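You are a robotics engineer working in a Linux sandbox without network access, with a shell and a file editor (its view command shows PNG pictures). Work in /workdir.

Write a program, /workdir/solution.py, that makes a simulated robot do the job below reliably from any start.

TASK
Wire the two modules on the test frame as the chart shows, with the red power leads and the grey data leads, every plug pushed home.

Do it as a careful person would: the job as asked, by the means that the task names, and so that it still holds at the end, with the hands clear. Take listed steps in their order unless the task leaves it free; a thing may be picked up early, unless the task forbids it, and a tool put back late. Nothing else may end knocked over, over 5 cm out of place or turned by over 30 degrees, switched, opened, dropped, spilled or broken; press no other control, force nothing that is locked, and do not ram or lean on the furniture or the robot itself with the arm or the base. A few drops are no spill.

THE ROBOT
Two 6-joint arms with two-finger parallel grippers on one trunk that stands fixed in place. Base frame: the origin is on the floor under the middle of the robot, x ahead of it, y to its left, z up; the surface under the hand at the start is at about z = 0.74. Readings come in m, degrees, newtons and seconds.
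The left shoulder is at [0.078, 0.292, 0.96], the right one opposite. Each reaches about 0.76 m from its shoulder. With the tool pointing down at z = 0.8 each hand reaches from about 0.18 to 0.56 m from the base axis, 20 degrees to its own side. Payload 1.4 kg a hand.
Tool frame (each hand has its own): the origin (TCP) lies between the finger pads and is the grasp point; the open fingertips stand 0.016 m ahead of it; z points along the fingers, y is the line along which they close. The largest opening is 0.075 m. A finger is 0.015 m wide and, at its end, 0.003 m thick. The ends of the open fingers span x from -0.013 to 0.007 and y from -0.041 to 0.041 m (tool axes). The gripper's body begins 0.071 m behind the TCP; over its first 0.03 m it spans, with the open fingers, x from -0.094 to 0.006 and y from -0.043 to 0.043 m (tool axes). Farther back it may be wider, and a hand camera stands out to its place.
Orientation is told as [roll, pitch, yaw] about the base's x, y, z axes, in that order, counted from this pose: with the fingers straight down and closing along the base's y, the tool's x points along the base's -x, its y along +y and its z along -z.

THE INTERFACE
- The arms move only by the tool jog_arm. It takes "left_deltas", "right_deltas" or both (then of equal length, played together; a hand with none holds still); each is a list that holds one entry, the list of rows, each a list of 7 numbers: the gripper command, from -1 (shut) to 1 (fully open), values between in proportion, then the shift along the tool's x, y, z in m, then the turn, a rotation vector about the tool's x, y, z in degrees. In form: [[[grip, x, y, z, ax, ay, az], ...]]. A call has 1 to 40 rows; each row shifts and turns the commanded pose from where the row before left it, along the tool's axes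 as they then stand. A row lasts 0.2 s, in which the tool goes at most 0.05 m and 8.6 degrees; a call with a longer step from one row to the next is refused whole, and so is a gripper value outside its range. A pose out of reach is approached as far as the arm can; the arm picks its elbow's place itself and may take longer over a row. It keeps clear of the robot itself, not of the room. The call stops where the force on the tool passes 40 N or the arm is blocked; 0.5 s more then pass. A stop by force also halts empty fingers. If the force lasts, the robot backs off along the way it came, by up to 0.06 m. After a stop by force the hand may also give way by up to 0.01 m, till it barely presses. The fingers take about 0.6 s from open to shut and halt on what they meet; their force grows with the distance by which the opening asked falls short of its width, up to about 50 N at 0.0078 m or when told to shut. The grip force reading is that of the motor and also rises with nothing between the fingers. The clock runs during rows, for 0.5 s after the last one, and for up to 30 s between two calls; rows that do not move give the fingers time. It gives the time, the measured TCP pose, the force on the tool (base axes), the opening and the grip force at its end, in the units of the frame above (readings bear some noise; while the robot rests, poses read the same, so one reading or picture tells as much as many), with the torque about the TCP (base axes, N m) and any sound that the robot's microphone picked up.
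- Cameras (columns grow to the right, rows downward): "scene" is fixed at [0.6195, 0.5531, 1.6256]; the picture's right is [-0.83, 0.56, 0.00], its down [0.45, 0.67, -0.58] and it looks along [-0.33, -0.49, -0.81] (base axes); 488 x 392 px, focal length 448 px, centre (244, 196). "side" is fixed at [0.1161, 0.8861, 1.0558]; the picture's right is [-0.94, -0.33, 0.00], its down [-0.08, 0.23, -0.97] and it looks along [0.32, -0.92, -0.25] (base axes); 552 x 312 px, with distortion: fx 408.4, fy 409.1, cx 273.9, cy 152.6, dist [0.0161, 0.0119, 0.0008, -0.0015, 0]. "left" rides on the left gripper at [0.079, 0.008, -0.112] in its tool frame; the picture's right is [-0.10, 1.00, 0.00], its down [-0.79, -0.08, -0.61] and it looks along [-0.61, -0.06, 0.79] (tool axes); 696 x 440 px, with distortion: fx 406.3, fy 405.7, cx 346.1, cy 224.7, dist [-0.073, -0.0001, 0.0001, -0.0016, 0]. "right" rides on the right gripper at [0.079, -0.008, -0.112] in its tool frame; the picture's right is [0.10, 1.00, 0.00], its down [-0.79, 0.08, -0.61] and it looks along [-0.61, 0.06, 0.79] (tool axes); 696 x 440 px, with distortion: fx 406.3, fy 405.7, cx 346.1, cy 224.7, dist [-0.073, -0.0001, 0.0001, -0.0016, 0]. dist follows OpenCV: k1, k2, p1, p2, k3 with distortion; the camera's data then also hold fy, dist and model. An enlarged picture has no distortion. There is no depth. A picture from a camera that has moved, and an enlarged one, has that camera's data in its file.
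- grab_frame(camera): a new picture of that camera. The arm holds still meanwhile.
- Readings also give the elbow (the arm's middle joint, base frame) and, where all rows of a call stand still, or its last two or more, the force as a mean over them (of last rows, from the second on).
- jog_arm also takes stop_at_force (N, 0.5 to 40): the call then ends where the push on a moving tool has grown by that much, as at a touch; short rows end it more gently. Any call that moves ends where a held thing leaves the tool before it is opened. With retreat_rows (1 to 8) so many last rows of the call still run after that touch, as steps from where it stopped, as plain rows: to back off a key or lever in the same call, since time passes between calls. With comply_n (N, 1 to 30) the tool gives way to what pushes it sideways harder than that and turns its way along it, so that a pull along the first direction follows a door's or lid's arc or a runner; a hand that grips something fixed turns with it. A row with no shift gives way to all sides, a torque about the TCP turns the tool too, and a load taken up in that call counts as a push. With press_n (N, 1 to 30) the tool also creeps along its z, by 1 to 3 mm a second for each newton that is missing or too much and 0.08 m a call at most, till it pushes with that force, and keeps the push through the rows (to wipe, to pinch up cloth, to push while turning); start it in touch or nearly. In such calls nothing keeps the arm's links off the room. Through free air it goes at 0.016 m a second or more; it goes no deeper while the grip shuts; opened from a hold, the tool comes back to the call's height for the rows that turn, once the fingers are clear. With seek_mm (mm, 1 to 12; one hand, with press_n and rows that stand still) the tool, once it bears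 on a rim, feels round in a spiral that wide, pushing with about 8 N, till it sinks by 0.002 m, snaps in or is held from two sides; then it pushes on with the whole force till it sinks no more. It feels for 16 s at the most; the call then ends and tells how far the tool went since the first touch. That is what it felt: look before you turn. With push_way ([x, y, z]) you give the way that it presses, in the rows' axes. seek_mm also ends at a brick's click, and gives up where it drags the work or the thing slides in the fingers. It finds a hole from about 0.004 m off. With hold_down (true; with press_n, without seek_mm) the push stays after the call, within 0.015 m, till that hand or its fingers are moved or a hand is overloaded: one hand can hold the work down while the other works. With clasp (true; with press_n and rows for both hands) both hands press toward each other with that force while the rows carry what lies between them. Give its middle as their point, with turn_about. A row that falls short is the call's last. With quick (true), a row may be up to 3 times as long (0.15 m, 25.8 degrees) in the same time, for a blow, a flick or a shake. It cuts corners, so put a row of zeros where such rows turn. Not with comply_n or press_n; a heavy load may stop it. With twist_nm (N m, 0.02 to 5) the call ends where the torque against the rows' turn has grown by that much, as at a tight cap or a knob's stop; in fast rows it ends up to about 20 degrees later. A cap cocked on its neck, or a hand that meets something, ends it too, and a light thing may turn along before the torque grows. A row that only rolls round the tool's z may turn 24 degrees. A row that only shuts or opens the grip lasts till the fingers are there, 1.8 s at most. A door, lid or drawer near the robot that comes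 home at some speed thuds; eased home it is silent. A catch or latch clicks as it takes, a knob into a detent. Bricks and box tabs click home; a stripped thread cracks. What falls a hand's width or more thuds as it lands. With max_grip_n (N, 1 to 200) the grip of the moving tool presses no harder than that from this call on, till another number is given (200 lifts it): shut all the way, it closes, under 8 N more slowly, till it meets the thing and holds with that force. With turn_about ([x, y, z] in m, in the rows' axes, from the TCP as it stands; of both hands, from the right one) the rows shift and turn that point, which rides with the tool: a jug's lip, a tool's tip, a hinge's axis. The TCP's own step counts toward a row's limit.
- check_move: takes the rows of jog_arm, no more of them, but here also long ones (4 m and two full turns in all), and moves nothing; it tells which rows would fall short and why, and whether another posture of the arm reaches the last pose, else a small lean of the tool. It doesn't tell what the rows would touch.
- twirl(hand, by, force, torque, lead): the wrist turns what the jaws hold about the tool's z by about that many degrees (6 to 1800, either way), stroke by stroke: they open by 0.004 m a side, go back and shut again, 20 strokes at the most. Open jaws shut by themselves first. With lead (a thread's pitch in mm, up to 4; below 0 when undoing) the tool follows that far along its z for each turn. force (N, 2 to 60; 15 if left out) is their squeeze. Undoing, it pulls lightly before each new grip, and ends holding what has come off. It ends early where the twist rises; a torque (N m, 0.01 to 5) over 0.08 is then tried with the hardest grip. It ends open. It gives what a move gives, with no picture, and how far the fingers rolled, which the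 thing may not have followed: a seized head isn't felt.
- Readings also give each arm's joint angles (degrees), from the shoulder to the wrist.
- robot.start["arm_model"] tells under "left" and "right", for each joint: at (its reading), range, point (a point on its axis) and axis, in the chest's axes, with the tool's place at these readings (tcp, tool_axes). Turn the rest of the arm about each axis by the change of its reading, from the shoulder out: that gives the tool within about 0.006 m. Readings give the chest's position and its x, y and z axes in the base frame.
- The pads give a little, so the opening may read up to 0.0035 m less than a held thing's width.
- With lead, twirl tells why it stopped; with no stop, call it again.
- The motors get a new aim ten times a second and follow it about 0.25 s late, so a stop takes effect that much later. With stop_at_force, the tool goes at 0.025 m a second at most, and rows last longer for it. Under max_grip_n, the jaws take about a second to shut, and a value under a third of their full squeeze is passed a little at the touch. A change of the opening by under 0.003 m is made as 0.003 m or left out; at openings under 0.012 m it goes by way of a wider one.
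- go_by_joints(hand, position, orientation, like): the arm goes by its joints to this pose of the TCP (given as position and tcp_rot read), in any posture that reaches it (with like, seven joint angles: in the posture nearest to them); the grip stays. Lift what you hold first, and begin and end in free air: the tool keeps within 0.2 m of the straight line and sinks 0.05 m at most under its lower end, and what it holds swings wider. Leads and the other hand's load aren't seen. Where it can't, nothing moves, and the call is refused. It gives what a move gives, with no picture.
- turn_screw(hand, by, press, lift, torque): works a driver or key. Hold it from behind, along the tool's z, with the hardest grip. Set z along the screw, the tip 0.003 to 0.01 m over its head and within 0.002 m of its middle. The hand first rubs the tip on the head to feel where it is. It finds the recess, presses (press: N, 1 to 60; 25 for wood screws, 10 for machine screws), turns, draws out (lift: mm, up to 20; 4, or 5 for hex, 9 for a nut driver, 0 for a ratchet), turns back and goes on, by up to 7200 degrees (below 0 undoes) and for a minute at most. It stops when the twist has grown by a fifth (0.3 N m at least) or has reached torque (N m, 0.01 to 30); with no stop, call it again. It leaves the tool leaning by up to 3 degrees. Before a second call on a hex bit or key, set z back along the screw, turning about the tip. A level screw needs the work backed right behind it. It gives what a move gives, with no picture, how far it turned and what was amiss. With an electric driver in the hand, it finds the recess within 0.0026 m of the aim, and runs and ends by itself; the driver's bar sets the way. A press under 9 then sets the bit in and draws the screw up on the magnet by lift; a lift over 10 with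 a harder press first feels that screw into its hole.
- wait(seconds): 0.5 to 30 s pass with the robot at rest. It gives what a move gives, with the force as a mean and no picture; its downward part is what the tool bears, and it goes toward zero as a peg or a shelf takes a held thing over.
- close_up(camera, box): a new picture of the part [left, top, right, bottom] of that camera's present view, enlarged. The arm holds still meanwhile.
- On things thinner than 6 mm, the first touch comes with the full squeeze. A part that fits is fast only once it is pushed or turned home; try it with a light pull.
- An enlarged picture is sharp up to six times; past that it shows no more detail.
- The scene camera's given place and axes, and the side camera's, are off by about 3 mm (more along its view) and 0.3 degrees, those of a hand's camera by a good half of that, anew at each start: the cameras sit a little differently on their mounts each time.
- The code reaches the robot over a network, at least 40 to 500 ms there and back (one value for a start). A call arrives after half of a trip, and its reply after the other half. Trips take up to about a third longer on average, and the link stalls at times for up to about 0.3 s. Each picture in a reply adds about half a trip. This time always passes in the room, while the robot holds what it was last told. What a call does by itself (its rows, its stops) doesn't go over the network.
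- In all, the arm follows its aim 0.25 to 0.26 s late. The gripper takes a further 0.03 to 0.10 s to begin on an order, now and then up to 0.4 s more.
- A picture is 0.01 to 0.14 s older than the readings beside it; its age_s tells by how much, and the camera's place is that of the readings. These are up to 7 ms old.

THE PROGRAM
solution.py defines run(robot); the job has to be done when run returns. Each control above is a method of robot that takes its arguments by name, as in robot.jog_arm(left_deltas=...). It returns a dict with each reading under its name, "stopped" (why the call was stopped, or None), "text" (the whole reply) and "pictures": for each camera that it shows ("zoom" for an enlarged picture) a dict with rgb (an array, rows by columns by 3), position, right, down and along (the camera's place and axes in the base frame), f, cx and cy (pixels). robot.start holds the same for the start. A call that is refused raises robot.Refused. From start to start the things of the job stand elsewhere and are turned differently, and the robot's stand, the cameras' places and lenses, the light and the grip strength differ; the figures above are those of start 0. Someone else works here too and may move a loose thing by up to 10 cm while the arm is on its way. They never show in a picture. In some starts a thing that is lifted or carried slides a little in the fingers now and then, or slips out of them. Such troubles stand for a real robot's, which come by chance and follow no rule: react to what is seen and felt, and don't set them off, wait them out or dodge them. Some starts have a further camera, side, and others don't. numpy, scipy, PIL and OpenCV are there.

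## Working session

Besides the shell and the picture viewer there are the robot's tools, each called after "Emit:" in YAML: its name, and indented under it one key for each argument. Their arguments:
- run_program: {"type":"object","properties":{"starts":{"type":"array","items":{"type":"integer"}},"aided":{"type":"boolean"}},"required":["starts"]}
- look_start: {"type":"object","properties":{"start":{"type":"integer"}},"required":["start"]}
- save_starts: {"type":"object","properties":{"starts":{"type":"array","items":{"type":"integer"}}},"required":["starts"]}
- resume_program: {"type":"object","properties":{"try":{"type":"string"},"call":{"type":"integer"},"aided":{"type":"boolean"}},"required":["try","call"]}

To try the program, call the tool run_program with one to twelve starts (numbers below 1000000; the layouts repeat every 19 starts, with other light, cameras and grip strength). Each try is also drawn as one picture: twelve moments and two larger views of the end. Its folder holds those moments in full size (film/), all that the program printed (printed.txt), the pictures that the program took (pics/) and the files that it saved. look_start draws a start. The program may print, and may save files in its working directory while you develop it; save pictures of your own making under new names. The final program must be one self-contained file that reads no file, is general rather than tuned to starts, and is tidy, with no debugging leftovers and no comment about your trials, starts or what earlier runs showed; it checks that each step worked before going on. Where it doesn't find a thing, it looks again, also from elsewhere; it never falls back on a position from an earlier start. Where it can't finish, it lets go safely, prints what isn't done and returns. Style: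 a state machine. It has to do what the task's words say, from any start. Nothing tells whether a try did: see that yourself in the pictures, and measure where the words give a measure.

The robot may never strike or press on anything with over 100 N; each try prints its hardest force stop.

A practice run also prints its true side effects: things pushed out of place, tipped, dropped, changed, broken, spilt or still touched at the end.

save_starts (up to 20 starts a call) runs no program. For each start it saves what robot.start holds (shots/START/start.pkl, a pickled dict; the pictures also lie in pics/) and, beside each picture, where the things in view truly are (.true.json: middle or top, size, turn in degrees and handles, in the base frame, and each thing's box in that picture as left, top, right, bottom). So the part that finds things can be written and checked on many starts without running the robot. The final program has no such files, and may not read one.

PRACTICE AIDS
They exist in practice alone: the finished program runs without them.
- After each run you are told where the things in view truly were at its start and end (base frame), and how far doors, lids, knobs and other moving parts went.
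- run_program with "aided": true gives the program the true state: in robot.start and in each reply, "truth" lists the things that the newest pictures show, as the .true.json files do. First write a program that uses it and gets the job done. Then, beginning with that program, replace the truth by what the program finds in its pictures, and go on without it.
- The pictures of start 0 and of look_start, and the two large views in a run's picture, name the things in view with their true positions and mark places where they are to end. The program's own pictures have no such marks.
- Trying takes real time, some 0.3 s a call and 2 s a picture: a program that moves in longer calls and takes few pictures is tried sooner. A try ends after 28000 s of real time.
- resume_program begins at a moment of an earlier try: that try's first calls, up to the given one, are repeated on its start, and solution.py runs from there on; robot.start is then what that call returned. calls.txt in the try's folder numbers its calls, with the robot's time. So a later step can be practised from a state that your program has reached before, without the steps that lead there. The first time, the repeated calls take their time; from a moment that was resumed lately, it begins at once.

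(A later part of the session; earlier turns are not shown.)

```bash
cd /workdir && cat src/60_sight.py src/70_plugs.py src/80_find.py
```

```text
# ---------------------------------------------------------------- finding the test frame

def find_frame(view):
    """The test frame's rough pose, from the colours of its boxes; None if they aren't there."""
    step = 2 * MM
    colours, shown, places = view.from_above((0.15, -0.4), (0.7, 0.45), TABLE_Z + 37 * MM, step)
    red, green, blue = np.moveaxis(colours / (colours.sum(2, keepdims=True) + 30), 2, 0)
    marks = {"blue": blue - red, "green": 2 * (green - np.maximum(red, blue)),
             "sender": np.minimum(red, green) - blue - 0.1}
    x, y = np.meshgrid(np.arange(-80, 160, step / MM), np.arange(-200, 200, step / MM), indexing="ij")
    best_score, best = 0.04, None
    for yaw in np.arange(-24, 25, 2) * DEG:
        u, v = x * np.cos(yaw) + y * np.sin(yaw), y * np.cos(yaw) - x * np.sin(yaw)
        scores = 0
        for name, mark in marks.items():
            x0, x1, y0, y1, _ = BOXES[name]
            inside = ((u > x0) & (u < x1) & (v > y0) & (v < y1)).astype(np.float32)
            mark = (np.clip(mark, 0, 0.2) * shown).astype(np.float32)
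            scores = scores + cv2.matchTemplate(mark, inside - inside.mean(), cv2.TM_CCORR) / inside.sum() / 3
        if scores.max() > best_score:
            corner = places[np.unravel_index(scores.argmax(), scores.shape)]
            best_score = scores.max()
            best = pose(turn(Z * yaw), (corner[0] + 80 * MM, corner[1] + 200 * MM, TABLE_Z))
    return best


def levelled(frame, eye):
    """The frame's pose, swung about the eye that saw it till it is level, and set on the table."""
    swing = turn(np.cross(frame[:3, 2], Z))
    frame = pose(swing, eye - swing @ eye) @ frame
    return pose(turn(Z * np.arctan2(frame[1, 0], frame[0, 0])), (*frame[:2, 3], TABLE_Z))


def fit_frame(view, frame, doubt):
    """Fits the frame's outline near its expected pose, searching as widely as the doubt asks for."""
    def outline(_):
        return FRAME_OUTLINE

    points = apply(frame, FRAME_OUTLINE[::9, :3])
    points = points[view.shows(points)]
    if len(points) < 3:
        return None
    tries = [frame @ from_step(sign * step) for step in np.linalg.cholesky(doubt).T for sign in (-1, 1)]
    moved = [view.project(apply(each @ inverse(frame), points)) - view.project(points) for each in tries]
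    blur = np.sqrt((np.array(moved) ** 2).sum((0, 2)).mean() / 2)
    millimetre = view.focal[0] * MM / view.depth(points).mean()
    starts = [frame]
    if blur > 0.7 * millimetre:
        middle, along = points.mean(0), view.pose[:3, 2]
        wide = blur > 6 * millimetre
        candidates = [pose(place=middle + along * depth) @ pose(turn(along * roll * DEG)) @ pose(place=-middle) @ frame
                      for roll in (np.arange(-7.5, 8, 1.5) if wide else (-1, 0, 1))
                      for depth in ((-0.015, 0, 0.015) if wide else (0,))]
        found = best_slide(view, outline, candidates, min(3 * blur + 4, 90), max(1.2, 0.8 * millimetre), 2)
        starts += [where for _, where in found]
    reaches = np.maximum(np.array([3.5, 2.5, 1.6, 1.2, 1.0]) * millimetre, (4, 3.5, 3, 2.5, 2.5))
    return max((Fit(view, outline, start, doubt, reaches, frame) for start in starts), key=lambda fit: fit.amount)


def fit_fingers(view, arm):
    """The fingers' true pose, from their outline in the arm's own picture."""
    def outline(_):
        return finger_outline(arm.opening)

    tool, scale = arm.camera @ inverse(arm.given_mount), view.focal[0] / 400
    candidates = [tool @ shift(-0.6 * depth, 0, 0.8 * depth) for depth in (-0.004, 0, 0.004)]
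    start = pose(tool[:3, :3], best_slide(view, outline, candidates, 22 * scale, scale)[0][1][:3, 3])
    return Fit(view, outline, start, spread(0.15, 3), np.array([4, 2.5, 2, 1.5]) * scale, tool)

# ---------------------------------------------------------------- plugs: their poses, and how to take them

HINGE_X = -2 * MM  # where along the hand's x a plug's hinge is put
HOLE_BIAS = np.array([-1.1, 0.1]) * MM  # where the nose is seen to be when it is in the hole
FINGER_REST = np.array([5.5, 0, 10]) * MM  # where the fingers rest on a box's edge while a plug is turned


def place_of(thing):
    return thing[:3, 3]


def cube(place, half):
    return np.array(place) + box_corners(-half, half, -half, half, -half, half)


def lying(place, heading, tilt=0.0, roll=0.0):
    """Pose of a plug whose nose has this heading and dips by the tilt."""
    return pose(turn(Z * heading) @ turn(Y * tilt) @ np.c_[Z, -Y, X] @ turn(Z * roll), place)


def attitude(plug):
    """Heading, tilt and roll of a plug's pose."""
    return np.arctan2(plug[1, 2], plug[0, 2]), -np.arcsin(plug[2, 2]), np.arctan2(-plug[2, 1], plug[2, 0])


def wrapped(angle):
    return (angle + np.pi) % (2 * np.pi) - np.pi


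def lean_of(held):
    """The angle from a held plug's nose to the fingers; it is the hand's lean when the plug stands upright."""
    return np.arctan2(held[0, 2], held[2, 2])


def merit(fit):
    return fit.support * fit.amount ** 0.3


def level_spread(plug, tipping, turning, sideways, height):
    """Covariance of a lying plug's pose, from standard deviations about and along level axes (degrees, mm)."""
    level = adjoint(pose(plug[:3, :3].T))
    return level @ spread((tipping, tipping, turning), (sideways, sideways, height)) @ level.T


def fit_plug(view, shape, candidates, reach, covariance, expected=None, count=4, resting=False):
    """The best fit of a plug that is within reach (mm) of one of the candidate poses; None if none shows."""
    millimetre = view.focal[0] * MM / view.depth(place_of(candidates[0]))
    blur = max(1.2, min(0.8, 0.06 * reach + 0.1) * millimetre)
    starts = [where for _, where in best_slide(view, shape.outline, candidates, reach * millimetre, blur, count)]
    reaches = np.maximum(np.array([2.2, 1.5, 1.0, 0.7, 0.5]) * millimetre, 2.5)
    if resting:
        starts += [Fit(view, shape.outline, start, level_spread(start, 0.3, 10, 6, 0.5), reaches[[0, 0, 1, 2]]).pose
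                   for start in starts]
    fits = [Fit(view, shape.outline, start, covariance, reaches[2 * (k >= count):], expected)
            for k, start in enumerate(starts)]
    return max(fits, key=merit, default=None)


def fit_lying(view, shape, place, headings, tilts=(0, 16), rolls=np.arange(0, 180, 22.5)):
    """A plug that lies near this place, rolled and tilted in any way."""
    candidates = [lying(place, heading, tilt * DEG, roll * DEG)
                  for heading, tilt, roll in itertools.product(headings, tilts, rolls)]
    fit = fit_plug(view, shape, candidates, 12, spread(15, 8), count=6, resting=True)
    if fit is None or not fit.amount:
        return None
    height = apply(fit.pose, shape.corners)[:, 2].min() - TABLE_Z
    sight = unit(place_of(fit.pose) - view.eye)
    rested = pose(place=sight * -(height + 0.4 * MM) / sight[2]) @ fit.pose
    return fit_plug(view, shape, [rested], 1.5, spread(8, 2), rested) if height < 6 * MM or fit.support < 0.8 else fit


def fit_held(view, shape, tool, held, angles, reach):
    """A plug between the fingers, turned by one of the angles from where it is thought to be held."""
    centred = pose(turn(Y * lean_of(held)), held[:3, 3] * (1, 0, 1))
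    sight = unit(centred[:3, 3] - apply(inverse(tool), view.eye)) * (1, 0, 1)
    depths = (-0.6 * reach * MM, 0, 0.6 * reach * MM) if reach > 3 else (0,)
    candidates = [tool @ pose(place=sight * depth) @ centred @ pose(turn(Y * angle * DEG))
                  for angle in angles for depth in depths]
    covariance = spread((1.5, max(angles), 1.5), (reach, 1, reach))
    return fit_plug(view, shape, candidates, reach + 1, covariance, tool @ centred)


class Terrain:
    """What the hand has to keep clear of: blocks that stand on the table, each in axes of its own."""

    ROOM = [(-300, 900, -900, -482, 900), (225, 900, -330, 330, 30), (255, 900, -330, 330, 100),
            (300, 900, -330, 330, 270), (-200, 900, 480, 900, 45)]
    PLATFORM = (-300, 152, -450, 450, 112)  # the robot's own, in the base's axes

    def __init__(self, frame, seated=(), loose=()):
        self.blocks = [(frame, block) for block in (*BOXES.values(), PLATE, PANELS, *self.ROOM)]
        self.blocks.append((shift(0, 0, TABLE_Z), self.PLATFORM))
        for kind, (x, y, z) in map(SOCKETS.get, seated):
            self.blocks.append((frame, (x - 6.5, x + 6.5, y - BODY[kind][1], y + BODY[kind][1], z + 24)))
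            self.blocks.append((frame, (x - 4, x + 4, y - 4, y + 4, z + 38)))
        for plug in loose:
            self.blocks.append((pose(turn(Z * attitude(plug)[0]), (*plug[:2, 3], TABLE_Z)), (-13, 19, -11, 11, 13)))

    def clearance(self, points):
        least = (points[:, 2].min() - TABLE_Z) / MM + 2
        for where, (x0, x1, y0, y1, top) in self.blocks:
            x, y, z = apply(inverse(where), points).T / MM
            least = min(least, np.maximum.reduce([x0 - x, x - x1, y0 - y, y - y1, z - top]).min())
        return least * MM

    def hides(self, eye, points):
        """Which of the points lie in a block or behind one, as seen from the eye."""
        hidden = np.zeros(len(points), bool)
        for where, (x0, x1, y0, y1, top) in self.blocks:
            local = inverse(where)
            hidden |= hidden_by_box(apply(local, eye) / MM, apply(local, points) / MM, (x0, y0, -9), (x1, y1, top))
        return hidden

    def room_for(self, tool, opening):
        return self.clearance(apply(tool, hand_points(round(opening, 3))))

    def raised(self, tool, opening, clearance):
        """The tool's pose, raised till the hand has this clearance (by 0.1 m at most)."""
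        for height in np.arange(0, 0.1, 0.005):
            if self.room_for(shift(0, 0, height) @ tool, opening) >= clearance:
                break
        return shift(0, 0, height) @ tool


class Grasp:
    """A way to take a lying plug: across which faces, and with how much of a lean toward its nose."""

    PLAY = 12 * MM

    def __init__(self, plug, kind, quarter, lean, depth):
        self.shape = SHAPES[kind, quarter % 2 == 1]
        self.quarter, self.lean, self.depth = quarter, lean, depth
        self.opening = self.shape.width + self.PLAY
        self.plug = plug @ pose(turn(Z * quarter * np.pi / 2))
        heading, tilt, self.roll = attitude(self.plug)
        self.followed = np.clip(self.roll, -28 * DEG, 28 * DEG)
        axes = turn(Y * (90 - lean) * DEG)
        lowest = (np.array([(5, 0, 16), (-6, 0, 16), (-16.8, 0, 5)]) * MM @ axes[:, 0]).min()
        x = HINGE_X - (axes @ self.shape.hinge)[0]
        self.held = pose(axes, (x, 0, (lowest + depth * MM - x * axes[0, 0]) / axes[2, 0]))
        self.tool = lying(plug[:3, 3], heading, tilt, self.followed) @ inverse(self.held)


def plan_grasp(arm, terrain, plug, kind, leans=range(50, -16, -5), spare=0.0):
    """The best grasp that is within reach and clear, with room to spare beside the fingers; None if there is none."""
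    ways = []
    for quarter in range(4):
        roll = abs(attitude(plug @ pose(turn(Z * quarter * np.pi / 2)))[2]) / DEG
        ways += [(min(lean, 30) + 0.1 * lean + 6 * depth - 1.5 * roll - 15 * (quarter % 2), quarter, lean, depth)
                 for lean, depth in itertools.product(leans, (4.5, 3)) if roll < 60]
    for _, *way in sorted(ways, reverse=True):
        grasp = Grasp(plug, kind, *way)
        heel = apply(grasp.tool, [(-0.093, side * 0.055, -0.053) for side in (-1, 1)])
        if (heel[:, 2].min() > TABLE_Z + 8 * MM
                and all(terrain.room_for(grasp.tool, grasp.opening + wider) > 2 * MM for wider in {0.0, 2 * spare})
                and arm.aim(grasp.tool)[2] > 3 * DEG):
            return grasp
    return None


def plan_slide(arm, terrain, plug, kind, tether):
    """How to slide a plug, under the shut fingertips, to where it can be taken; None if there is no way.

    Gives the hand's pose on the plug and the shift. The tether is where the lead's other end is plugged in, if it is.
    """
    skin = apply(plug, SHAPES[kind, False].skin)
    here, top = place_of(plug), np.r_[plug[:2, 3], skin[:, 2].max()]
    least = min(terrain.clearance(skin + 1 * MM * Z), 1 * MM) - 0.5 * MM
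    ways = [turn(Z * angle * DEG) @ X * length * MM
            for length in (30, 45, 60, 80, 110, 150, 190) for angle in range(0, 360, 20)]

    def cost(way):
        pull = [np.linalg.norm(here + way - end) - max(np.linalg.norm(here - end), 0.13) for end in tether]
        return np.linalg.norm(way) + max([0] + pull)

    for way in sorted(ways, key=cost):
        goal = lying(np.r_[(here + way)[:2], TABLE_Z + 6.5 * MM], attitude(plug)[0])
        if (all(terrain.clearance(skin + 1 * MM * Z + way * part) > least for part in np.linspace(0.1, 1, 10))
                and plan_grasp(arm, terrain, goal, kind, (10, -5), 8 * MM)):
            for pitch, roll, yaw in itertools.product((-5, -20, -35), (0, 15, -15), (0, 30, -30, 60, -60, 90, -90)):
                tool = pose(tool_axes(roll, pitch, yaw), top) @ shift(-2 * MM, 0, -16.5 * MM)
                path = [pose(place=way * part) @ tool for part in np.linspace(0, 1, 5)]
                if (all(terrain.room_for(shift(0, 0, 3 * MM) @ each, 0) > 2.5 * MM for each in path)
                        and all(arm.aim(each)[2] > 3 * DEG for each in path[::4])):
                    return tool, way
    return None


def plan_pivot(arm, terrain, frame, shape, held, wanted):
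    """How to turn a held plug toward the wanted lean against the back of a box; None if there is no room.

    The nose meets the wall first; then the fingers come to rest on the wall's top edge and rock upright
    on it. Gives the hand's poses before they touch, those after, and the plug's pose in the hand at the end.
    """
    hinge = apply(held, shape.hinge) * (1, 0, 1)
    corners = np.array([(shape.nose[0], 0, 20), (shape.body[0], 0, 12)]) * MM - shape.hinge

    def out(tilt):
        return (corners @ turn(Y * tilt)[0]).max()

    def lean_on_wall(pitch):
        tilts = np.arange(-10, 60) * DEG
        return pitch + np.interp((FINGER_REST - hinge) @ turn(-Y * pitch)[0], list(map(out, tilts)), tilts)

    def hand(edge, pitch, point):
        return frame @ pose(tool_axes(0, -pitch / DEG, 0), edge) @ shift(*-point)

    def paths(edge, pitches):
        first, last = lean_of(held) - pitches[0], lean_on_wall(pitches[0]) - pitches[0]
        tilts = np.linspace(first, last, 2 + int(abs(first - last) / (8 * DEG)))
        drops = np.array([corners[0] @ turn(Y * tilt)[2] for tilt in tilts])
        deepest = drops[-1] - (FINGER_REST - hinge) @ turn(-Y * pitches[0])[2]
        depths = np.interp(tilts, [last, max(last, 30 * DEG) + DEG], [deepest, 13 * MM])
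        free = [hand(edge + (out(tilt) + 3 * MM * (tilt == first), 0, drop - depth), pitches[0], hinge)
                for tilt, drop, depth in zip(tilts[:-1], drops, depths)]
        return free, [hand(edge, pitch, FINGER_REST) for pitch in pitches]

    here = apply(inverse(frame), arm.tool[:3, 3])
    edges = [np.array([x1, y, top]) * MM for _, x1, y0, y1, top in (BOXES["supply"], BOXES["sender"])
             for y in np.arange(y0 + 18, y1 - 16, 6)]
    least = next((pitch for pitch in np.arange(-6, 30) * DEG if lean_on_wall(pitch) >= wanted), 30 * DEG)
    for end in least + np.arange(0, 16, 3) * DEG:
        start = max(end, min(lean_of(held) - 42 * DEG, 45 * DEG))
        pitches = np.linspace(start, end, 2 + int((start - end) / (9 * DEG)))
        for edge in sorted(edges, key=lambda edge: abs(edge[1] - here[1])):
            free, resting = paths(edge, pitches)
            if all(terrain.room_for(pose(place=4 * MM * frame[:3, 0]) @ tool, shape.width) > 1 * MM
                   and arm.aim(tool)[2] > 2 * DEG for tool in (resting[0], resting[-1])):
                swing = pose(turn(Y * (lean_on_wall(end) + 6 * DEG - lean_of(held))))
                return free, resting, shift(*hinge - 3 * MM * X) @ swing @ shift(*-hinge) @ held
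    return None


def viewpoint(arm, terrain, place, yaw):
    """A pose of the open hand from which its camera sees this place well, or None."""
    for turned, pitch in itertools.product((yaw, yaw / 2, 0), (0, -15, 15, 25, -30)):
        tool = pose(tool_axes(0, pitch, turned / DEG), place) @ shift(0.014, 0, -0.065)
        tool = terrain.raised(tool, 0.075, 12 * MM)
        eye = apply(tool, arm.mount[:3, 3])
        if (not terrain.hides(eye, place + box_corners(-10, 10, -10, 10, 8, 10)).any()
                and terrain.room_for(tool, 0.075) > 10 * MM and arm.aim(tool)[2] > 3 * DEG):
            return tool
    return None


def resting_pose(arm, middle):
    """Where a hand is out of the other one's way, if the work lies at this y."""
    return pose(tool_axes(0, 0, 0), (0.22, 0.5 * middle + 0.33 * SIDE[arm.hand], 1.02))


def free_place(arm, terrain, frame, shape, held, sockets, loose):
    """The hand's pose for laying a held plug down: clear of other things, and in reach of the lead's other end."""
    axes = tool_axes(0, np.clip(90 - lean_of(held) / DEG, -30, 8), 0)
    plug = pose(axes) @ held
    drop = min(apply(plug, shape.corners)[:, 2].min(), -17 * MM)
    best, best_score = None, -np.inf
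    for x, y in itertools.product(np.arange(-130, 61, 20) * MM, np.arange(0, 361, 20) * MM):
        place = apply(frame, (x, y * SIDE[arm.hand], 2 * MM - drop))
        tool = pose(axes, place)
        away = min([np.linalg.norm(place - place_of(other)) for other in loose] + [0.07])
        taut = max([np.linalg.norm(place - place_of(seat(frame, socket, 0))) - 0.24 for socket in sockets] + [0])
        score = 2 * away - 4 * taut + min(terrain.room_for(shift(0, 0, 0.04) @ tool, 0.075), 0.04) - 0.1 * abs(x + 0.05)
        if score > best_score and terrain.room_for(tool, 0.06) > 0 and arm.aim(tool)[2] > 0:
            best, best_score = tool, score
    return best


def seat(frame, socket, yaw):
    """Pose of a plug that is home in the socket, for a hand of this yaw (degrees)."""
    return frame @ pose(tool_axes(0, 0, yaw), (np.array(SOCKETS[socket][1]) + (0, 0, 12)) * MM)


def likeliest_hole(rims):
    """Where to set the nose down, in the seat's axes, after it has met the rim at these places."""
    spots = np.stack(np.meshgrid(np.arange(-5, 5.1, 0.25), np.arange(-2.5, 2.6, 0.25)), -1) * MM
    chance = np.exp(-0.5 * (((spots - HOLE_BIAS) / (1.3 * MM, 0.6 * MM)) ** 2).sum(-1))
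    for rim in rims:
        chance *= np.where(np.abs(spots - rim[:2]).max(-1) < 1.1 * MM, 0.05, 1)
    return spots.reshape(-1, 2)[cv2.GaussianBlur(chance, (0, 0), 2.5).argmax()]


def upright_grip(lean):
    """Pose in the hand of a plug that is held for pushing in."""
    axes = turn(Y * lean)
    return pose(axes, np.array([-1, 0, 16]) * MM - axes[:, 2] * 4 * MM)


def least_lean(arm, where):
    """The least lean at which the arm reaches a seat and the space over it."""
    for lean in np.arange(6, 60, 2) * DEG:
        if all(arm.aim(shift(0, 0, up) @ where @ inverse(upright_grip(lean)))[2] > 6 * DEG for up in (0, 0.035)):
            return lean
    return np.pi / 2


# ---------------------------------------------------------------- finding loose plugs

ALL_HEADINGS = np.arange(0, 360, 10) * DEG
TABLE_CORNER = np.array([-180, -464]) * MM  # the near right one, in the test frame's axes


def plug_spots(view, kind, frame, terrain):
    """Places on the table that stand out from it as a plug does: dark for data, bluish white for power."""
    colours, usable, places = view.from_above((0.12, -0.6), (0.64, 0.6), TABLE_Z + 7 * MM, 1.5 * MM)
    usable &= (apply(inverse(frame), places)[..., :2] > TABLE_CORNER).all(-1)
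    usable[usable] = ~terrain.hides(view.eye, places[usable] - 3 * MM * Z)
    if usable.sum() < 500:
        return []
    level = np.log(colours + 8)
    mark = level[..., 2] if kind == "power" else -level.mean(2)
    mark = np.where(usable, mark - np.median(mark[usable]), 0)
    ground = (cv2.medianBlur(np.clip(128 + 80 * mark, 0, 255).astype(np.uint8), 41) - 128.0) / 80
    contrast = cv2.GaussianBlur(((mark - ground) * usable).astype(np.float32), (0, 0), 1)
    core = cv2.erode(contrast, cv2.getStructuringElement(cv2.MORPH_ELLIPSE, (7, 7)))
    core = cv2.GaussianBlur(np.maximum(core, 0), (0, 0), 2.5)
    peaks = (core == cv2.dilate(core, np.ones((13, 13)))) & (core > {"power": 0.07, "data": 0.2}[kind]) & usable
    return places[peaks][np.argsort(-core[peaks])[:6]]


def unlike_a_pair(one, other):
    """How far (mm) two plugs are from lying side by side like those of one lead."""
    first, second = attitude(one)[0], attitude(other)[0]
    turned = wrapped(first - second)
    along, across, _ = turn(-Z * (second + turned / 2)) @ (place_of(one) - place_of(other)) / MM
    return np.linalg.norm([along, abs(across) - 42, min(0.3 * abs(turned) / DEG, 20)])


def mate_of(plug, others):
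    """Which of three plugs is this one's mate, if the leads lie as they were put down."""
    return int(np.argmin([unlike_a_pair(plug, others[k]) + unlike_a_pair(others[k - 1], others[k - 2])
                          for k in range(3)]))


def odd_one(plugs, spare_lead):
    """Which of three plugs doesn't belong to the spare lead, given where that one's plugs last lay."""
    def misfit(pair):
        moved = min(sum(np.linalg.norm(place_of(now) - place_of(then)) for now, then in zip(pair, order))
                    for order in (spare_lead, spare_lead[::-1]))
        return unlike_a_pair(*pair) + min(0.5 * moved / MM, 15)

    return int(np.argmin([misfit((plugs[k - 1], plugs[k - 2])) for k in range(3)]))
```

```bash
cd /workdir && cat src/90_job.py
```

```text
# ---------------------------------------------------------------- the job

# The chart's leads in the order of work, each with a free socket in which a plug can wait for the other hand.
WIRING = [("green OUT", "blue IN", "X"), ("C", "green 5 V", "B"), ("blue 5 V", "A", "B"), ("Y", "green IN", "X")]
OWN_HAND = {"power": "left", "data": "right"}
PIVOT_GRIP = 4
NOSE_TIP = shift(0, 0, 20 * MM)
MOST_SETBACKS = 12
CALIBRATION_POSES = [((0, 0, 0), (-0.05, 0.04, 0.22)), ((0, 20, 0), (-0.04, 0.1, 0.12)),
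                     ((0, -45, 0), (-0.02, 0.08, 0.12)), ((0, -45, 0), (0, -0.06, 0.12)),
                     ((0, 10, -40), (-0.02, 0.1, 0.16)), ((0, 0, 30), (-0.02, -0.05, 0.15))]
SURVEY_PLACES = [(-0.05, 0.27), (-0.165, 0.23), (0.03, 0.3), (-0.15, 0.08), (-0.11, 0.38)]


class Setback(Exception):
    """A step didn't work."""


class Job:
    """The state machine. Each state is a method that gives the next one."""

    def __init__(self, robot):
        self.rig = Rig(robot)
        self.frame = self.arm = self.shape = self.held = None
        self.leads = list(WIRING)
        self.seated, self.used, self.loose, self.spare_lead, self.awkward = [], [], [], [], []
        self.setbacks = self.slides = self.pivots = self.presented = 0

    def run(self):
        state = self.locate
        while state:
            try:
                state = state()
            except (Setback, self.rig.robot.Refused) as setback:
                print("Setback:", setback)
                self.setbacks += 1
                state = self.recover if self.frame is not None and self.setbacks <= MOST_SETBACKS else None

    # ---- helpers

    @property
    def kind(self):
        return SOCKETS[self.leads[0][0]][0]

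    @property
    def terrain(self):
        return Terrain(self.frame, self.seated, self.loose)

    @property
    def nose(self):
        return place_of(self.held @ NOSE_TIP)

    def check(self, stopped):
        if stopped:
            raise Setback(stopped)

    def check_hold(self):
        if abs(self.arm.opening + 1 * MM - self.shape.width) > 2.5 * MM:
            raise Setback("the plug isn't held by its faces")

    def travel(self, goal, clearance, stride=0.03):
        """Takes the hand to a pose, passing over everything by the clearance."""
        arm, terrain = self.arm, self.terrain
        points = hand_points(round(arm.opening, 3))[::3]
        if self.held is not None:
            points = np.vstack([points, apply(self.held, self.shape.corners)])
        start = arm.tool
        lowest = max(start[2, 3], goal[2, 3])
        for level in lowest + np.arange(0, max(TABLE_Z + 0.26 - lowest, 0.001), 0.012):
            ends = [shift(0, 0, level - end[2, 3]) @ end for end in (start, goal)]
            if all(terrain.clearance(apply(between(*ends, part), points) - Z * clearance) > 2 * MM
                   for part in np.linspace(0, 1, 11)):
                break
        self.check(self.rig.sweep(arm, *ends, goal, stride=stride))

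    def take_over(self, arm):
        """Makes this the working arm, with the other one out of its way."""
        if self.arm is not arm:
            self.travel(resting_pose(self.arm, self.frame[1, 3]), 0.12, 0.04)
            self.arm = arm

    def sight_frame(self):
        """Refits the arm's errors with a look at the test frame; gives the view, and whether the frame showed well."""
        view = self.rig.look(self.arm)
        fit = fit_frame(view, self.frame, self.arm.doubt(self.frame))
        seen = fit is not None and fit.support > 0.6 and fit.amount > 20
        if seen:
            self.arm.learn(view, fit, self.frame)
            view.pose = self.arm.camera
        return view, seen

    def look_at_held(self):
        return self.rig.look(self.arm, cube(apply(self.arm.tool @ self.held, Z * 2 * MM), 27))

    def sight_held(self, *tools):
        """Refits the held plug's pose from here and from these poses, whose backgrounds blend away."""
        self.check_hold()
        arm, views = self.arm, [self.look_at_held()]
        for tool in tools:
            self.check(self.rig.move(arm, tool))
            views.append(self.look_at_held())
        view = views[-1]
        view.rgb = (np.max if self.kind == "data" else np.min)([each.rgb for each in views], axis=0)
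        fit = fit_held(view, self.shape, arm.tool, self.held, range(-15, 16, 5), 4)
        if fit.support < 0.8:
            fit = max(fit, fit_held(view, self.shape, arm.tool, self.held, range(-40, 61, 5), 9), key=merit)
        if fit.support < 0.6:
            raise Setback("the plug in the hand can't be made out")
        self.held = inverse(arm.tool) @ fit.pose

    def sight_miss(self):
        """The step from where the nose's tip is at home to where it is."""
        view, plug = self.look_at_held(), self.arm.tool @ self.held
        for hull in self.shape.hulls:
            view.block(apply(plug, hull), 8)
        fit = fit_frame(view, self.frame, self.arm.doubt(self.frame))
        frame = fit.pose if fit is not None and fit.support > 0.4 else self.frame
        return step_between(seat(frame, self.socket, self.yaw) @ NOSE_TIP, plug @ NOSE_TIP)

    def find_plugs(self, count):
        """Looks over the table from one place after another till it has found so many loose plugs."""
        shape, plugs = SHAPES[self.kind, False], []
        own = self.rig.arms[OWN_HAND[self.kind]]
        for arm, (x, y) in itertools.product((own, self.rig.other(own)), SURVEY_PLACES):
            tool = pose(tool_axes(0, 0, 0), np.maximum(apply(self.frame, (x, y * SIDE[arm.hand], 0.25)), (0.2, -1, 0)))
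            if arm.eased(arm.aim(tool)[0], arm.rest)[2] < 0:
                continue
            self.take_over(arm)
            arm.grip = -1.0
            self.travel(tool, 0.12, 0.04)
            spots = plug_spots(self.sight_frame()[0], self.kind, self.frame, Terrain(self.frame, self.seated))
            for spot in spots[:count + 1]:
                if all(np.linalg.norm(spot - place_of(plug)) > 16 * MM for plug in plugs):
                    view = self.rig.look(arm, cube(spot, 26))
                    fit = fit_lying(view, shape, spot, ALL_HEADINGS, (0,), (0, 45, 90, 135))
                    if (fit is not None and fit.support > 0.7 and fit.amount > 45
                            and all(gap(fit.pose, plug)[0] > 12 * MM for plug in plugs)):
                        plugs.append(fit.pose)
                if len(plugs) == count:
                    return plugs
        return plugs

    def best_seat(self, arm, socket, edgewise):
        """The least lean at which the arm reaches the socket, and the hand's yaw for it."""
        yaws = (-90 * SIDE[arm.hand], 90 * SIDE[arm.hand]) if edgewise else (0,)
        return min(((least_lean(arm, seat(self.frame, socket, yaw)), yaw) for yaw in yaws), key=lambda way: way[0])

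    def loosen(self, force):
        self.rig.jog(self.arm, [STILL] * 5, max_grip_n=force)

    # ---- states

    def locate(self):
        """Finds the test frame with the scene camera, or else with a hand's camera."""
        rig = self.rig
        for self.arm in rig.arms.values():
            self.check(rig.sweep(self.arm, resting_pose(self.arm, 0), stride=0.04))
        view = View(rig.picture("scene"))
        rough = find_frame(view)
        if rough is not None:
            view = View(rig.picture("scene", view.box_round(apply(rough, box_corners(-70, 140, -180, 180, 0, 40)))))
            fit = fit_frame(view, rough, spread((0.3, 0.3, 2), (8, 8, 2)))
            if fit is not None and fit.support > 0.75:
                self.frame = levelled(fit.pose, view.eye)
                return self.calibrate
        for place in ((0.32, -0.02, 0.99), (0.28, -0.1, 0.97), (0.38, -0.05, 0.97), (0.3, 0.06, 0.97)):
            self.arm.grip = -1.0
            self.check(rig.sweep(self.arm, pose(tool_axes(0, 0, 0), place), stride=0.04))
            view = rig.look(self.arm)
            rough = find_frame(view)
            fit = None if rough is None else fit_frame(view, rough, spread(3, (8, 8, 15)))
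            if fit is not None and fit.support > 0.75:
                self.frame = levelled(fit.pose, view.eye)
                return self.calibrate
        raise Setback("the test frame isn't to be seen")

    def calibrate(self):
        """Learns how each arm's readings differ from the truth."""
        rig = self.rig
        for arm in rig.arms.values():
            self.take_over(arm)
            if arm.opening < 0.07:
                rig.set_opening(arm, 0.075)
            view = rig.look(arm, apply(arm.tool, box_corners(-20, 10, -62, 62, -20, 20)), blocking=False)
            arm.mount = inverse(fit_fingers(view, arm).pose) @ arm.camera
            arm.grip, side = -1.0, SIDE[arm.hand]
            for (roll, pitch, yaw), (x, y, z) in CALIBRATION_POSES:
                self.travel(self.frame @ pose(tool_axes(roll, pitch, yaw * side), (x, y * side, z)), 0.02, 0.04)
                self.sight_frame()
        return self.choose

    def choose(self):
        """Decides what to do next for the lead in work."""
        if not self.leads:
            return self.finish
        self.missing = [socket for socket in self.leads[0][:2] if socket not in self.used]
        if not self.missing:
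            self.leads, self.used = self.leads[1:], []
            return self.choose
        self.slides = self.pivots = self.presented = 0
        return self.unplug if len(self.used) == 2 else self.survey

    def survey(self):
        """Finds the loose plugs of the lead's kind, and picks the one to take."""
        count = 2 * sum(SOCKETS[lead[0]][0] == self.kind for lead in self.leads) - len(self.used)
        self.loose = []
        plugs = self.find_plugs(count)
        if len(plugs) < count:
            raise Setback(f"found only {len(plugs)} of {count} loose {self.kind} plugs")
        ways = [gap(plug, seat(self.frame, self.missing[0], 0))[0] for plug in plugs]
        tried = [sum(gap(plug, other)[0] < 10 * MM for other in self.awkward) for plug in plugs]
        pick = odd_one(plugs, self.spare_lead) if count == 3 else int(np.argmin(np.add(ways, tried)))
        self.plug, self.loose = plugs.pop(pick), plugs
        if count == 4:
            self.spare_lead = [plug for k, plug in enumerate(plugs) if k != mate_of(self.plug, plugs)]
        self.awkward.append(self.plug)
        self.take_over(self.rig.arms["left" if self.plug[1, 3] > -0.08 * SIDE[OWN_HAND[self.kind]] else "right"])
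        return self.inspect

    def inspect(self):
        """Takes a close look at the plug and plans the grasp."""
        arm, terrain, shape = self.arm, self.terrain, SHAPES[self.kind, False]
        place, heading = place_of(self.plug), attitude(self.plug)[0]
        tool = viewpoint(arm, terrain, place, np.clip(wrapped(heading - np.pi), -60 * DEG, 60 * DEG))
        if tool is None:
            raise Setback("no view of the plug")
        arm.grip = 1.0
        self.travel(tool, 0.05)
        view = self.rig.look(arm, cube(place, 32))
        fit = fit_lying(view, shape, place, heading + np.arange(-24, 25, 12) * DEG)
        if fit is not None and fit.support < 0.8:
            fit = max(fit, fit_lying(view, shape, place, ALL_HEADINGS) or fit, key=merit)
        if fit is None or fit.support < 0.6:
            raise Setback("the plug isn't where it was seen")
        self.plug = fit.pose
        self.grasp = plan_grasp(arm, terrain, self.plug, self.kind)
        return self.take if self.grasp else self.slide

    def slide(self):
        """Slides a hemmed-in plug out into the open under the shut fingertips."""
        rig, arm = self.rig, self.arm
        self.slides += 1
        tether = [place_of(seat(self.frame, socket, 0)) for socket in self.used]
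        plan = plan_slide(arm, self.terrain, self.plug, self.kind, tether) if self.slides <= 3 else None
        if plan is None:
            raise Setback("no clear grasp of the plug")
        tool, way = plan
        arm.grip = -1.0
        self.travel(shift(0, 0, 0.012) @ tool, 0.01, 0.02)
        self.check(rig.move(arm, shift(0, 0, 0.004) @ tool, stride=0.004))
        self.check(rig.move(arm, tool, stride=0.004))
        down = (arm.tool[:3, :3].T @ -Z).tolist()
        self.check(rig.jog(arm, [STILL] * 3, press_n=3, push_way=down))
        start = place_of(arm.tool)
        for _ in range(3):
            rest = (start + way - place_of(arm.tool)) * (1, 1, 0)
            if np.linalg.norm(rest) > 6 * MM:
                self.check(rig.move(arm, pose(place=rest) @ arm.tool, stride=0.005, press_n=3, push_way=down))
        self.plug = pose(place=(place_of(arm.tool) - start) * (1, 1, 0)) @ self.plug
        self.check(rig.move(arm, shift(0, 0, 0.02) @ arm.tool, stride=0.005))
        return self.inspect

    def take(self):
        """Looks again from just above, closes the fingers on the plug and lifts it."""
        rig, arm, grasp = self.rig, self.arm, self.grasp
        arm.grip = float(grasp.opening / 0.0375 - 1)
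        self.travel(shift(0, 0, 0.022) @ grasp.tool, 0.005, 0.02)
        view = rig.look(arm, cube(place_of(self.plug), 26))
        tries = [self.plug @ pose(turn(X * angle * DEG)) for angle in (-4, 0, 4)]
        fit = fit_plug(view, SHAPES[self.kind, False], tries, 6, level_spread(self.plug, 3, 5, 5, 0.5), self.plug)
        if fit is None or fit.support < 0.55:
            raise Setback("the plug isn't where it was seen")
        grasp = plan_grasp(arm, self.terrain, fit.pose, self.kind)
        if grasp is None or grasp.shape is not self.grasp.shape:
            grasp = Grasp(fit.pose, self.kind, self.grasp.quarter, self.grasp.lean, self.grasp.depth)
        self.grasp = grasp
        self.check(rig.move(arm, shift(0, 0, 0.016) @ grasp.tool, shift(0, 0, 0.003) @ grasp.tool, stride=0.006))
        rig.move(arm, grasp.tool, stride=0.003, stop_at_force=10)
        rig.set_opening(arm, 0, max_grip_n=200)
        self.shape = grasp.shape
        self.check_hold()
        self.held = inverse(arm.tool) @ grasp.plug
        self.check(rig.move(arm, shift(0, 0, 0.025) @ arm.tool))
        self.sight_held()
        return self.assign

    def assign(self):
        """Picks the socket for the plug in the hand."""
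        first, _, spare = self.leads[0]
        far_in = not self.used and abs(SOCKETS[first][1][1]) < 60
        for self.socket in ([] if far_in else self.missing) + [spare] * (spare not in self.used):
            self.least_lean, self.yaw = self.best_seat(self.arm, self.socket, self.shape.edgewise)
            if self.least_lean <= 32 * DEG:
                break
        return self.pivot

    def pivot(self):
        """Turns the lightly held plug in the fingers, by its nose against the side of a box."""
        rig, arm = self.rig, self.arm
        self.pivots += 1
        plan = plan_pivot(arm, self.terrain, self.frame, self.shape, self.held, self.least_lean)
        if plan is None or self.pivots > 3:
            raise Setback("the plug can't be turned in the hand")
        free, resting, turned = plan
        self.travel(shift(0, 0, 0.04) @ free[0], 0.012, 0.02)
        self.check_hold()
        self.sight_frame()
        self.check(rig.move(arm, shift(0, 0, 0.006) @ free[0], stride=0.006))
        self.loosen(PIVOT_GRIP)
        self.check(rig.move(arm, free[0], stride=0.003))
        arm.command = arm.reading
        for tool in free[1:] + [tool @ shift(3 * MM, 0, -0.5 * MM) for tool in resting + resting[-1:]]:
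            self.check(rig.move(arm, tool, stride=0.003, swing=2 * DEG))
        away = 0.003 * self.frame[:3, 0]
        self.check(rig.follow(arm, [arm.command, pose(place=away) @ arm.reading], 0.01, 5 * DEG))
        self.loosen(200)
        self.held = turned
        self.check(rig.move(arm, pose(place=away + 0.004 * Z) @ arm.tool, pose(place=away + 0.045 * Z) @ arm.tool))
        return self.present

    def present(self):
        """Brings the plug over its socket, and checks how it stands in the fingers."""
        self.presented += 1
        if self.presented > 4:
            raise Setback("the plug doesn't go in")
        self.check_hold()
        tool = seat(self.frame, self.socket, self.yaw) @ inverse(self.held)
        back = unit(tool[:3, 0] * (1, 1, 0))
        hovers = [pose(place=(back * away + Z * up) * MM) @ tool for away, up in ((10, 40), (22, 20), (0, 26))]
        self.travel(hovers[0], 0.012, 0.02)
        self.sight_frame()
        self.sight_held(*hovers[1:])
        return self.pivot if lean_of(self.held) > max(self.least_lean + 12 * DEG, 42 * DEG) else self.insert

    def insert(self):
        """Sets the nose into the hole by sight and pushes the plug home."""
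        rig, arm, rims = self.rig, self.arm, []
        home = seat(self.frame, self.socket, self.yaw) @ NOSE_TIP
        trim = np.zeros(6)
        for _ in range(4):
            spot = np.r_[0, 0, 0, likeliest_hole(rims), 0]
            for _ in range(3):
                for height in (15, 10):
                    tip = shift(0, 0, height * MM) @ home @ from_step(spot + trim)
                    self.check(rig.move(arm, tip @ inverse(self.held @ NOSE_TIP), stride=0.003))
                miss = self.sight_miss() - spot
                trim -= 0.5 * miss * (1, 1, 1, 1, 1, 0)
                if np.abs(miss[3:5]).max() < 0.8 * MM:
                    break
            rig.heard = ""
            for force in (30, 38):
                rig.press(arm, self.nose, -miss[5] - 4 * MM, force)
                miss = self.sight_miss()
                if "snap" in rig.heard:
                    return self.release
                if miss[5] < -6.8 * MM:
                    break
            rims.append(miss[3:])
            self.check(rig.move(arm, shift(0, 0, 0.006) @ arm.tool, stride=0.003))
            if abs(miss[5] + 7.5 * MM) > 3 * MM:
                break
        return self.present

    def release(self):
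        """Lets go of the seated plug and draws back from it."""
        rig, arm = self.rig, self.arm
        self.seated.append(self.socket)
        self.used.append(self.socket)
        self.held = None
        rig.set_opening(arm, self.shape.width + 16 * MM)
        back = unit(arm.tool[:3, 0] * (1, 1, 0))
        self.check(rig.move(arm, pose(place=0.01 * (back + Z)) @ arm.tool, pose(place=0.035 * (back + Z)) @ arm.tool))
        return self.choose

    def unplug(self):
        """Takes the waiting plug from the free socket, with the hand that best reaches its own socket."""
        rig, spare, self.socket, self.yaw = self.rig, self.leads[0][2], self.missing[0], 0
        leans = {hand: max(self.best_seat(arm, socket, False)[0] for socket in (spare, self.socket))
                 for hand, arm in rig.arms.items()}
        arm = rig.arms[min(leans, key=leans.get)]
        self.take_over(arm)
        self.least_lean, self.shape = leans[arm.hand], SHAPES[self.kind, False]
        held, where = upright_grip(max(self.least_lean + 3 * DEG, 20 * DEG)), seat(self.frame, spare, 0)
        tool = where @ inverse(held)
        arm.grip = float((self.shape.width + 16 * MM) / 0.0375 - 1)
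        self.travel(shift(-0.03, 0, 0.012) @ tool, 0.06)
        self.sight_frame()
        self.check(rig.move(arm, shift(0, 0, 0.002) @ tool, stride=0.006))
        self.check(rig.move(arm, tool))
        rig.set_opening(arm, 0, max_grip_n=200)
        self.check_hold()
        held, rig.heard = inverse(arm.tool) @ where, ""
        rig.move(arm, shift(0, 0, 0.03) @ arm.tool, stride=0.003)
        if "pop" not in rig.heard:
            raise Setback("the plug doesn't come out")
        self.held = held
        self.seated.remove(spare)
        self.used.remove(spare)
        return self.present

    def recover(self):
        """Gets the hand clear after a setback."""
        rig, arm = self.rig, self.arm
        self.loosen(200)
        if self.held is not None and arm.opening > 8 * MM:
            rig.move(arm, shift(0, 0, 0.03) @ arm.tool)
            return self.lay_down
        self.held = None
        if arm.opening > 3 * MM:
            rig.set_opening(arm, arm.opening + 12 * MM)
        rig.move(arm, shift(0, 0, max(0.0, min(0.05, 0.95 - arm.tool[2, 3]))) @ arm.tool)
        return self.choose

    def lay_down(self):
        """Lays the plug in the hand on a free part of the table, its nose toward the robot."""
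        rig, arm = self.rig, self.arm
        tool = free_place(arm, self.terrain, self.frame, self.shape, self.held, self.used, self.loose)
        self.travel(shift(0, 0, 0.01) @ tool, 0.03)
        rig.move(arm, tool, stride=0.003, stop_at_force=8)
        self.held = None
        rig.set_opening(arm, arm.opening + 16 * MM)
        self.check(rig.move(arm, shift(-0.02, 0, 0.05) @ arm.tool))
        return self.choose

    def finish(self):
        self.travel(resting_pose(self.arm, self.frame[1, 3]), 0.12, 0.04)
        print("All leads are plugged in.")


def run(robot):
    Job(robot).run()
```

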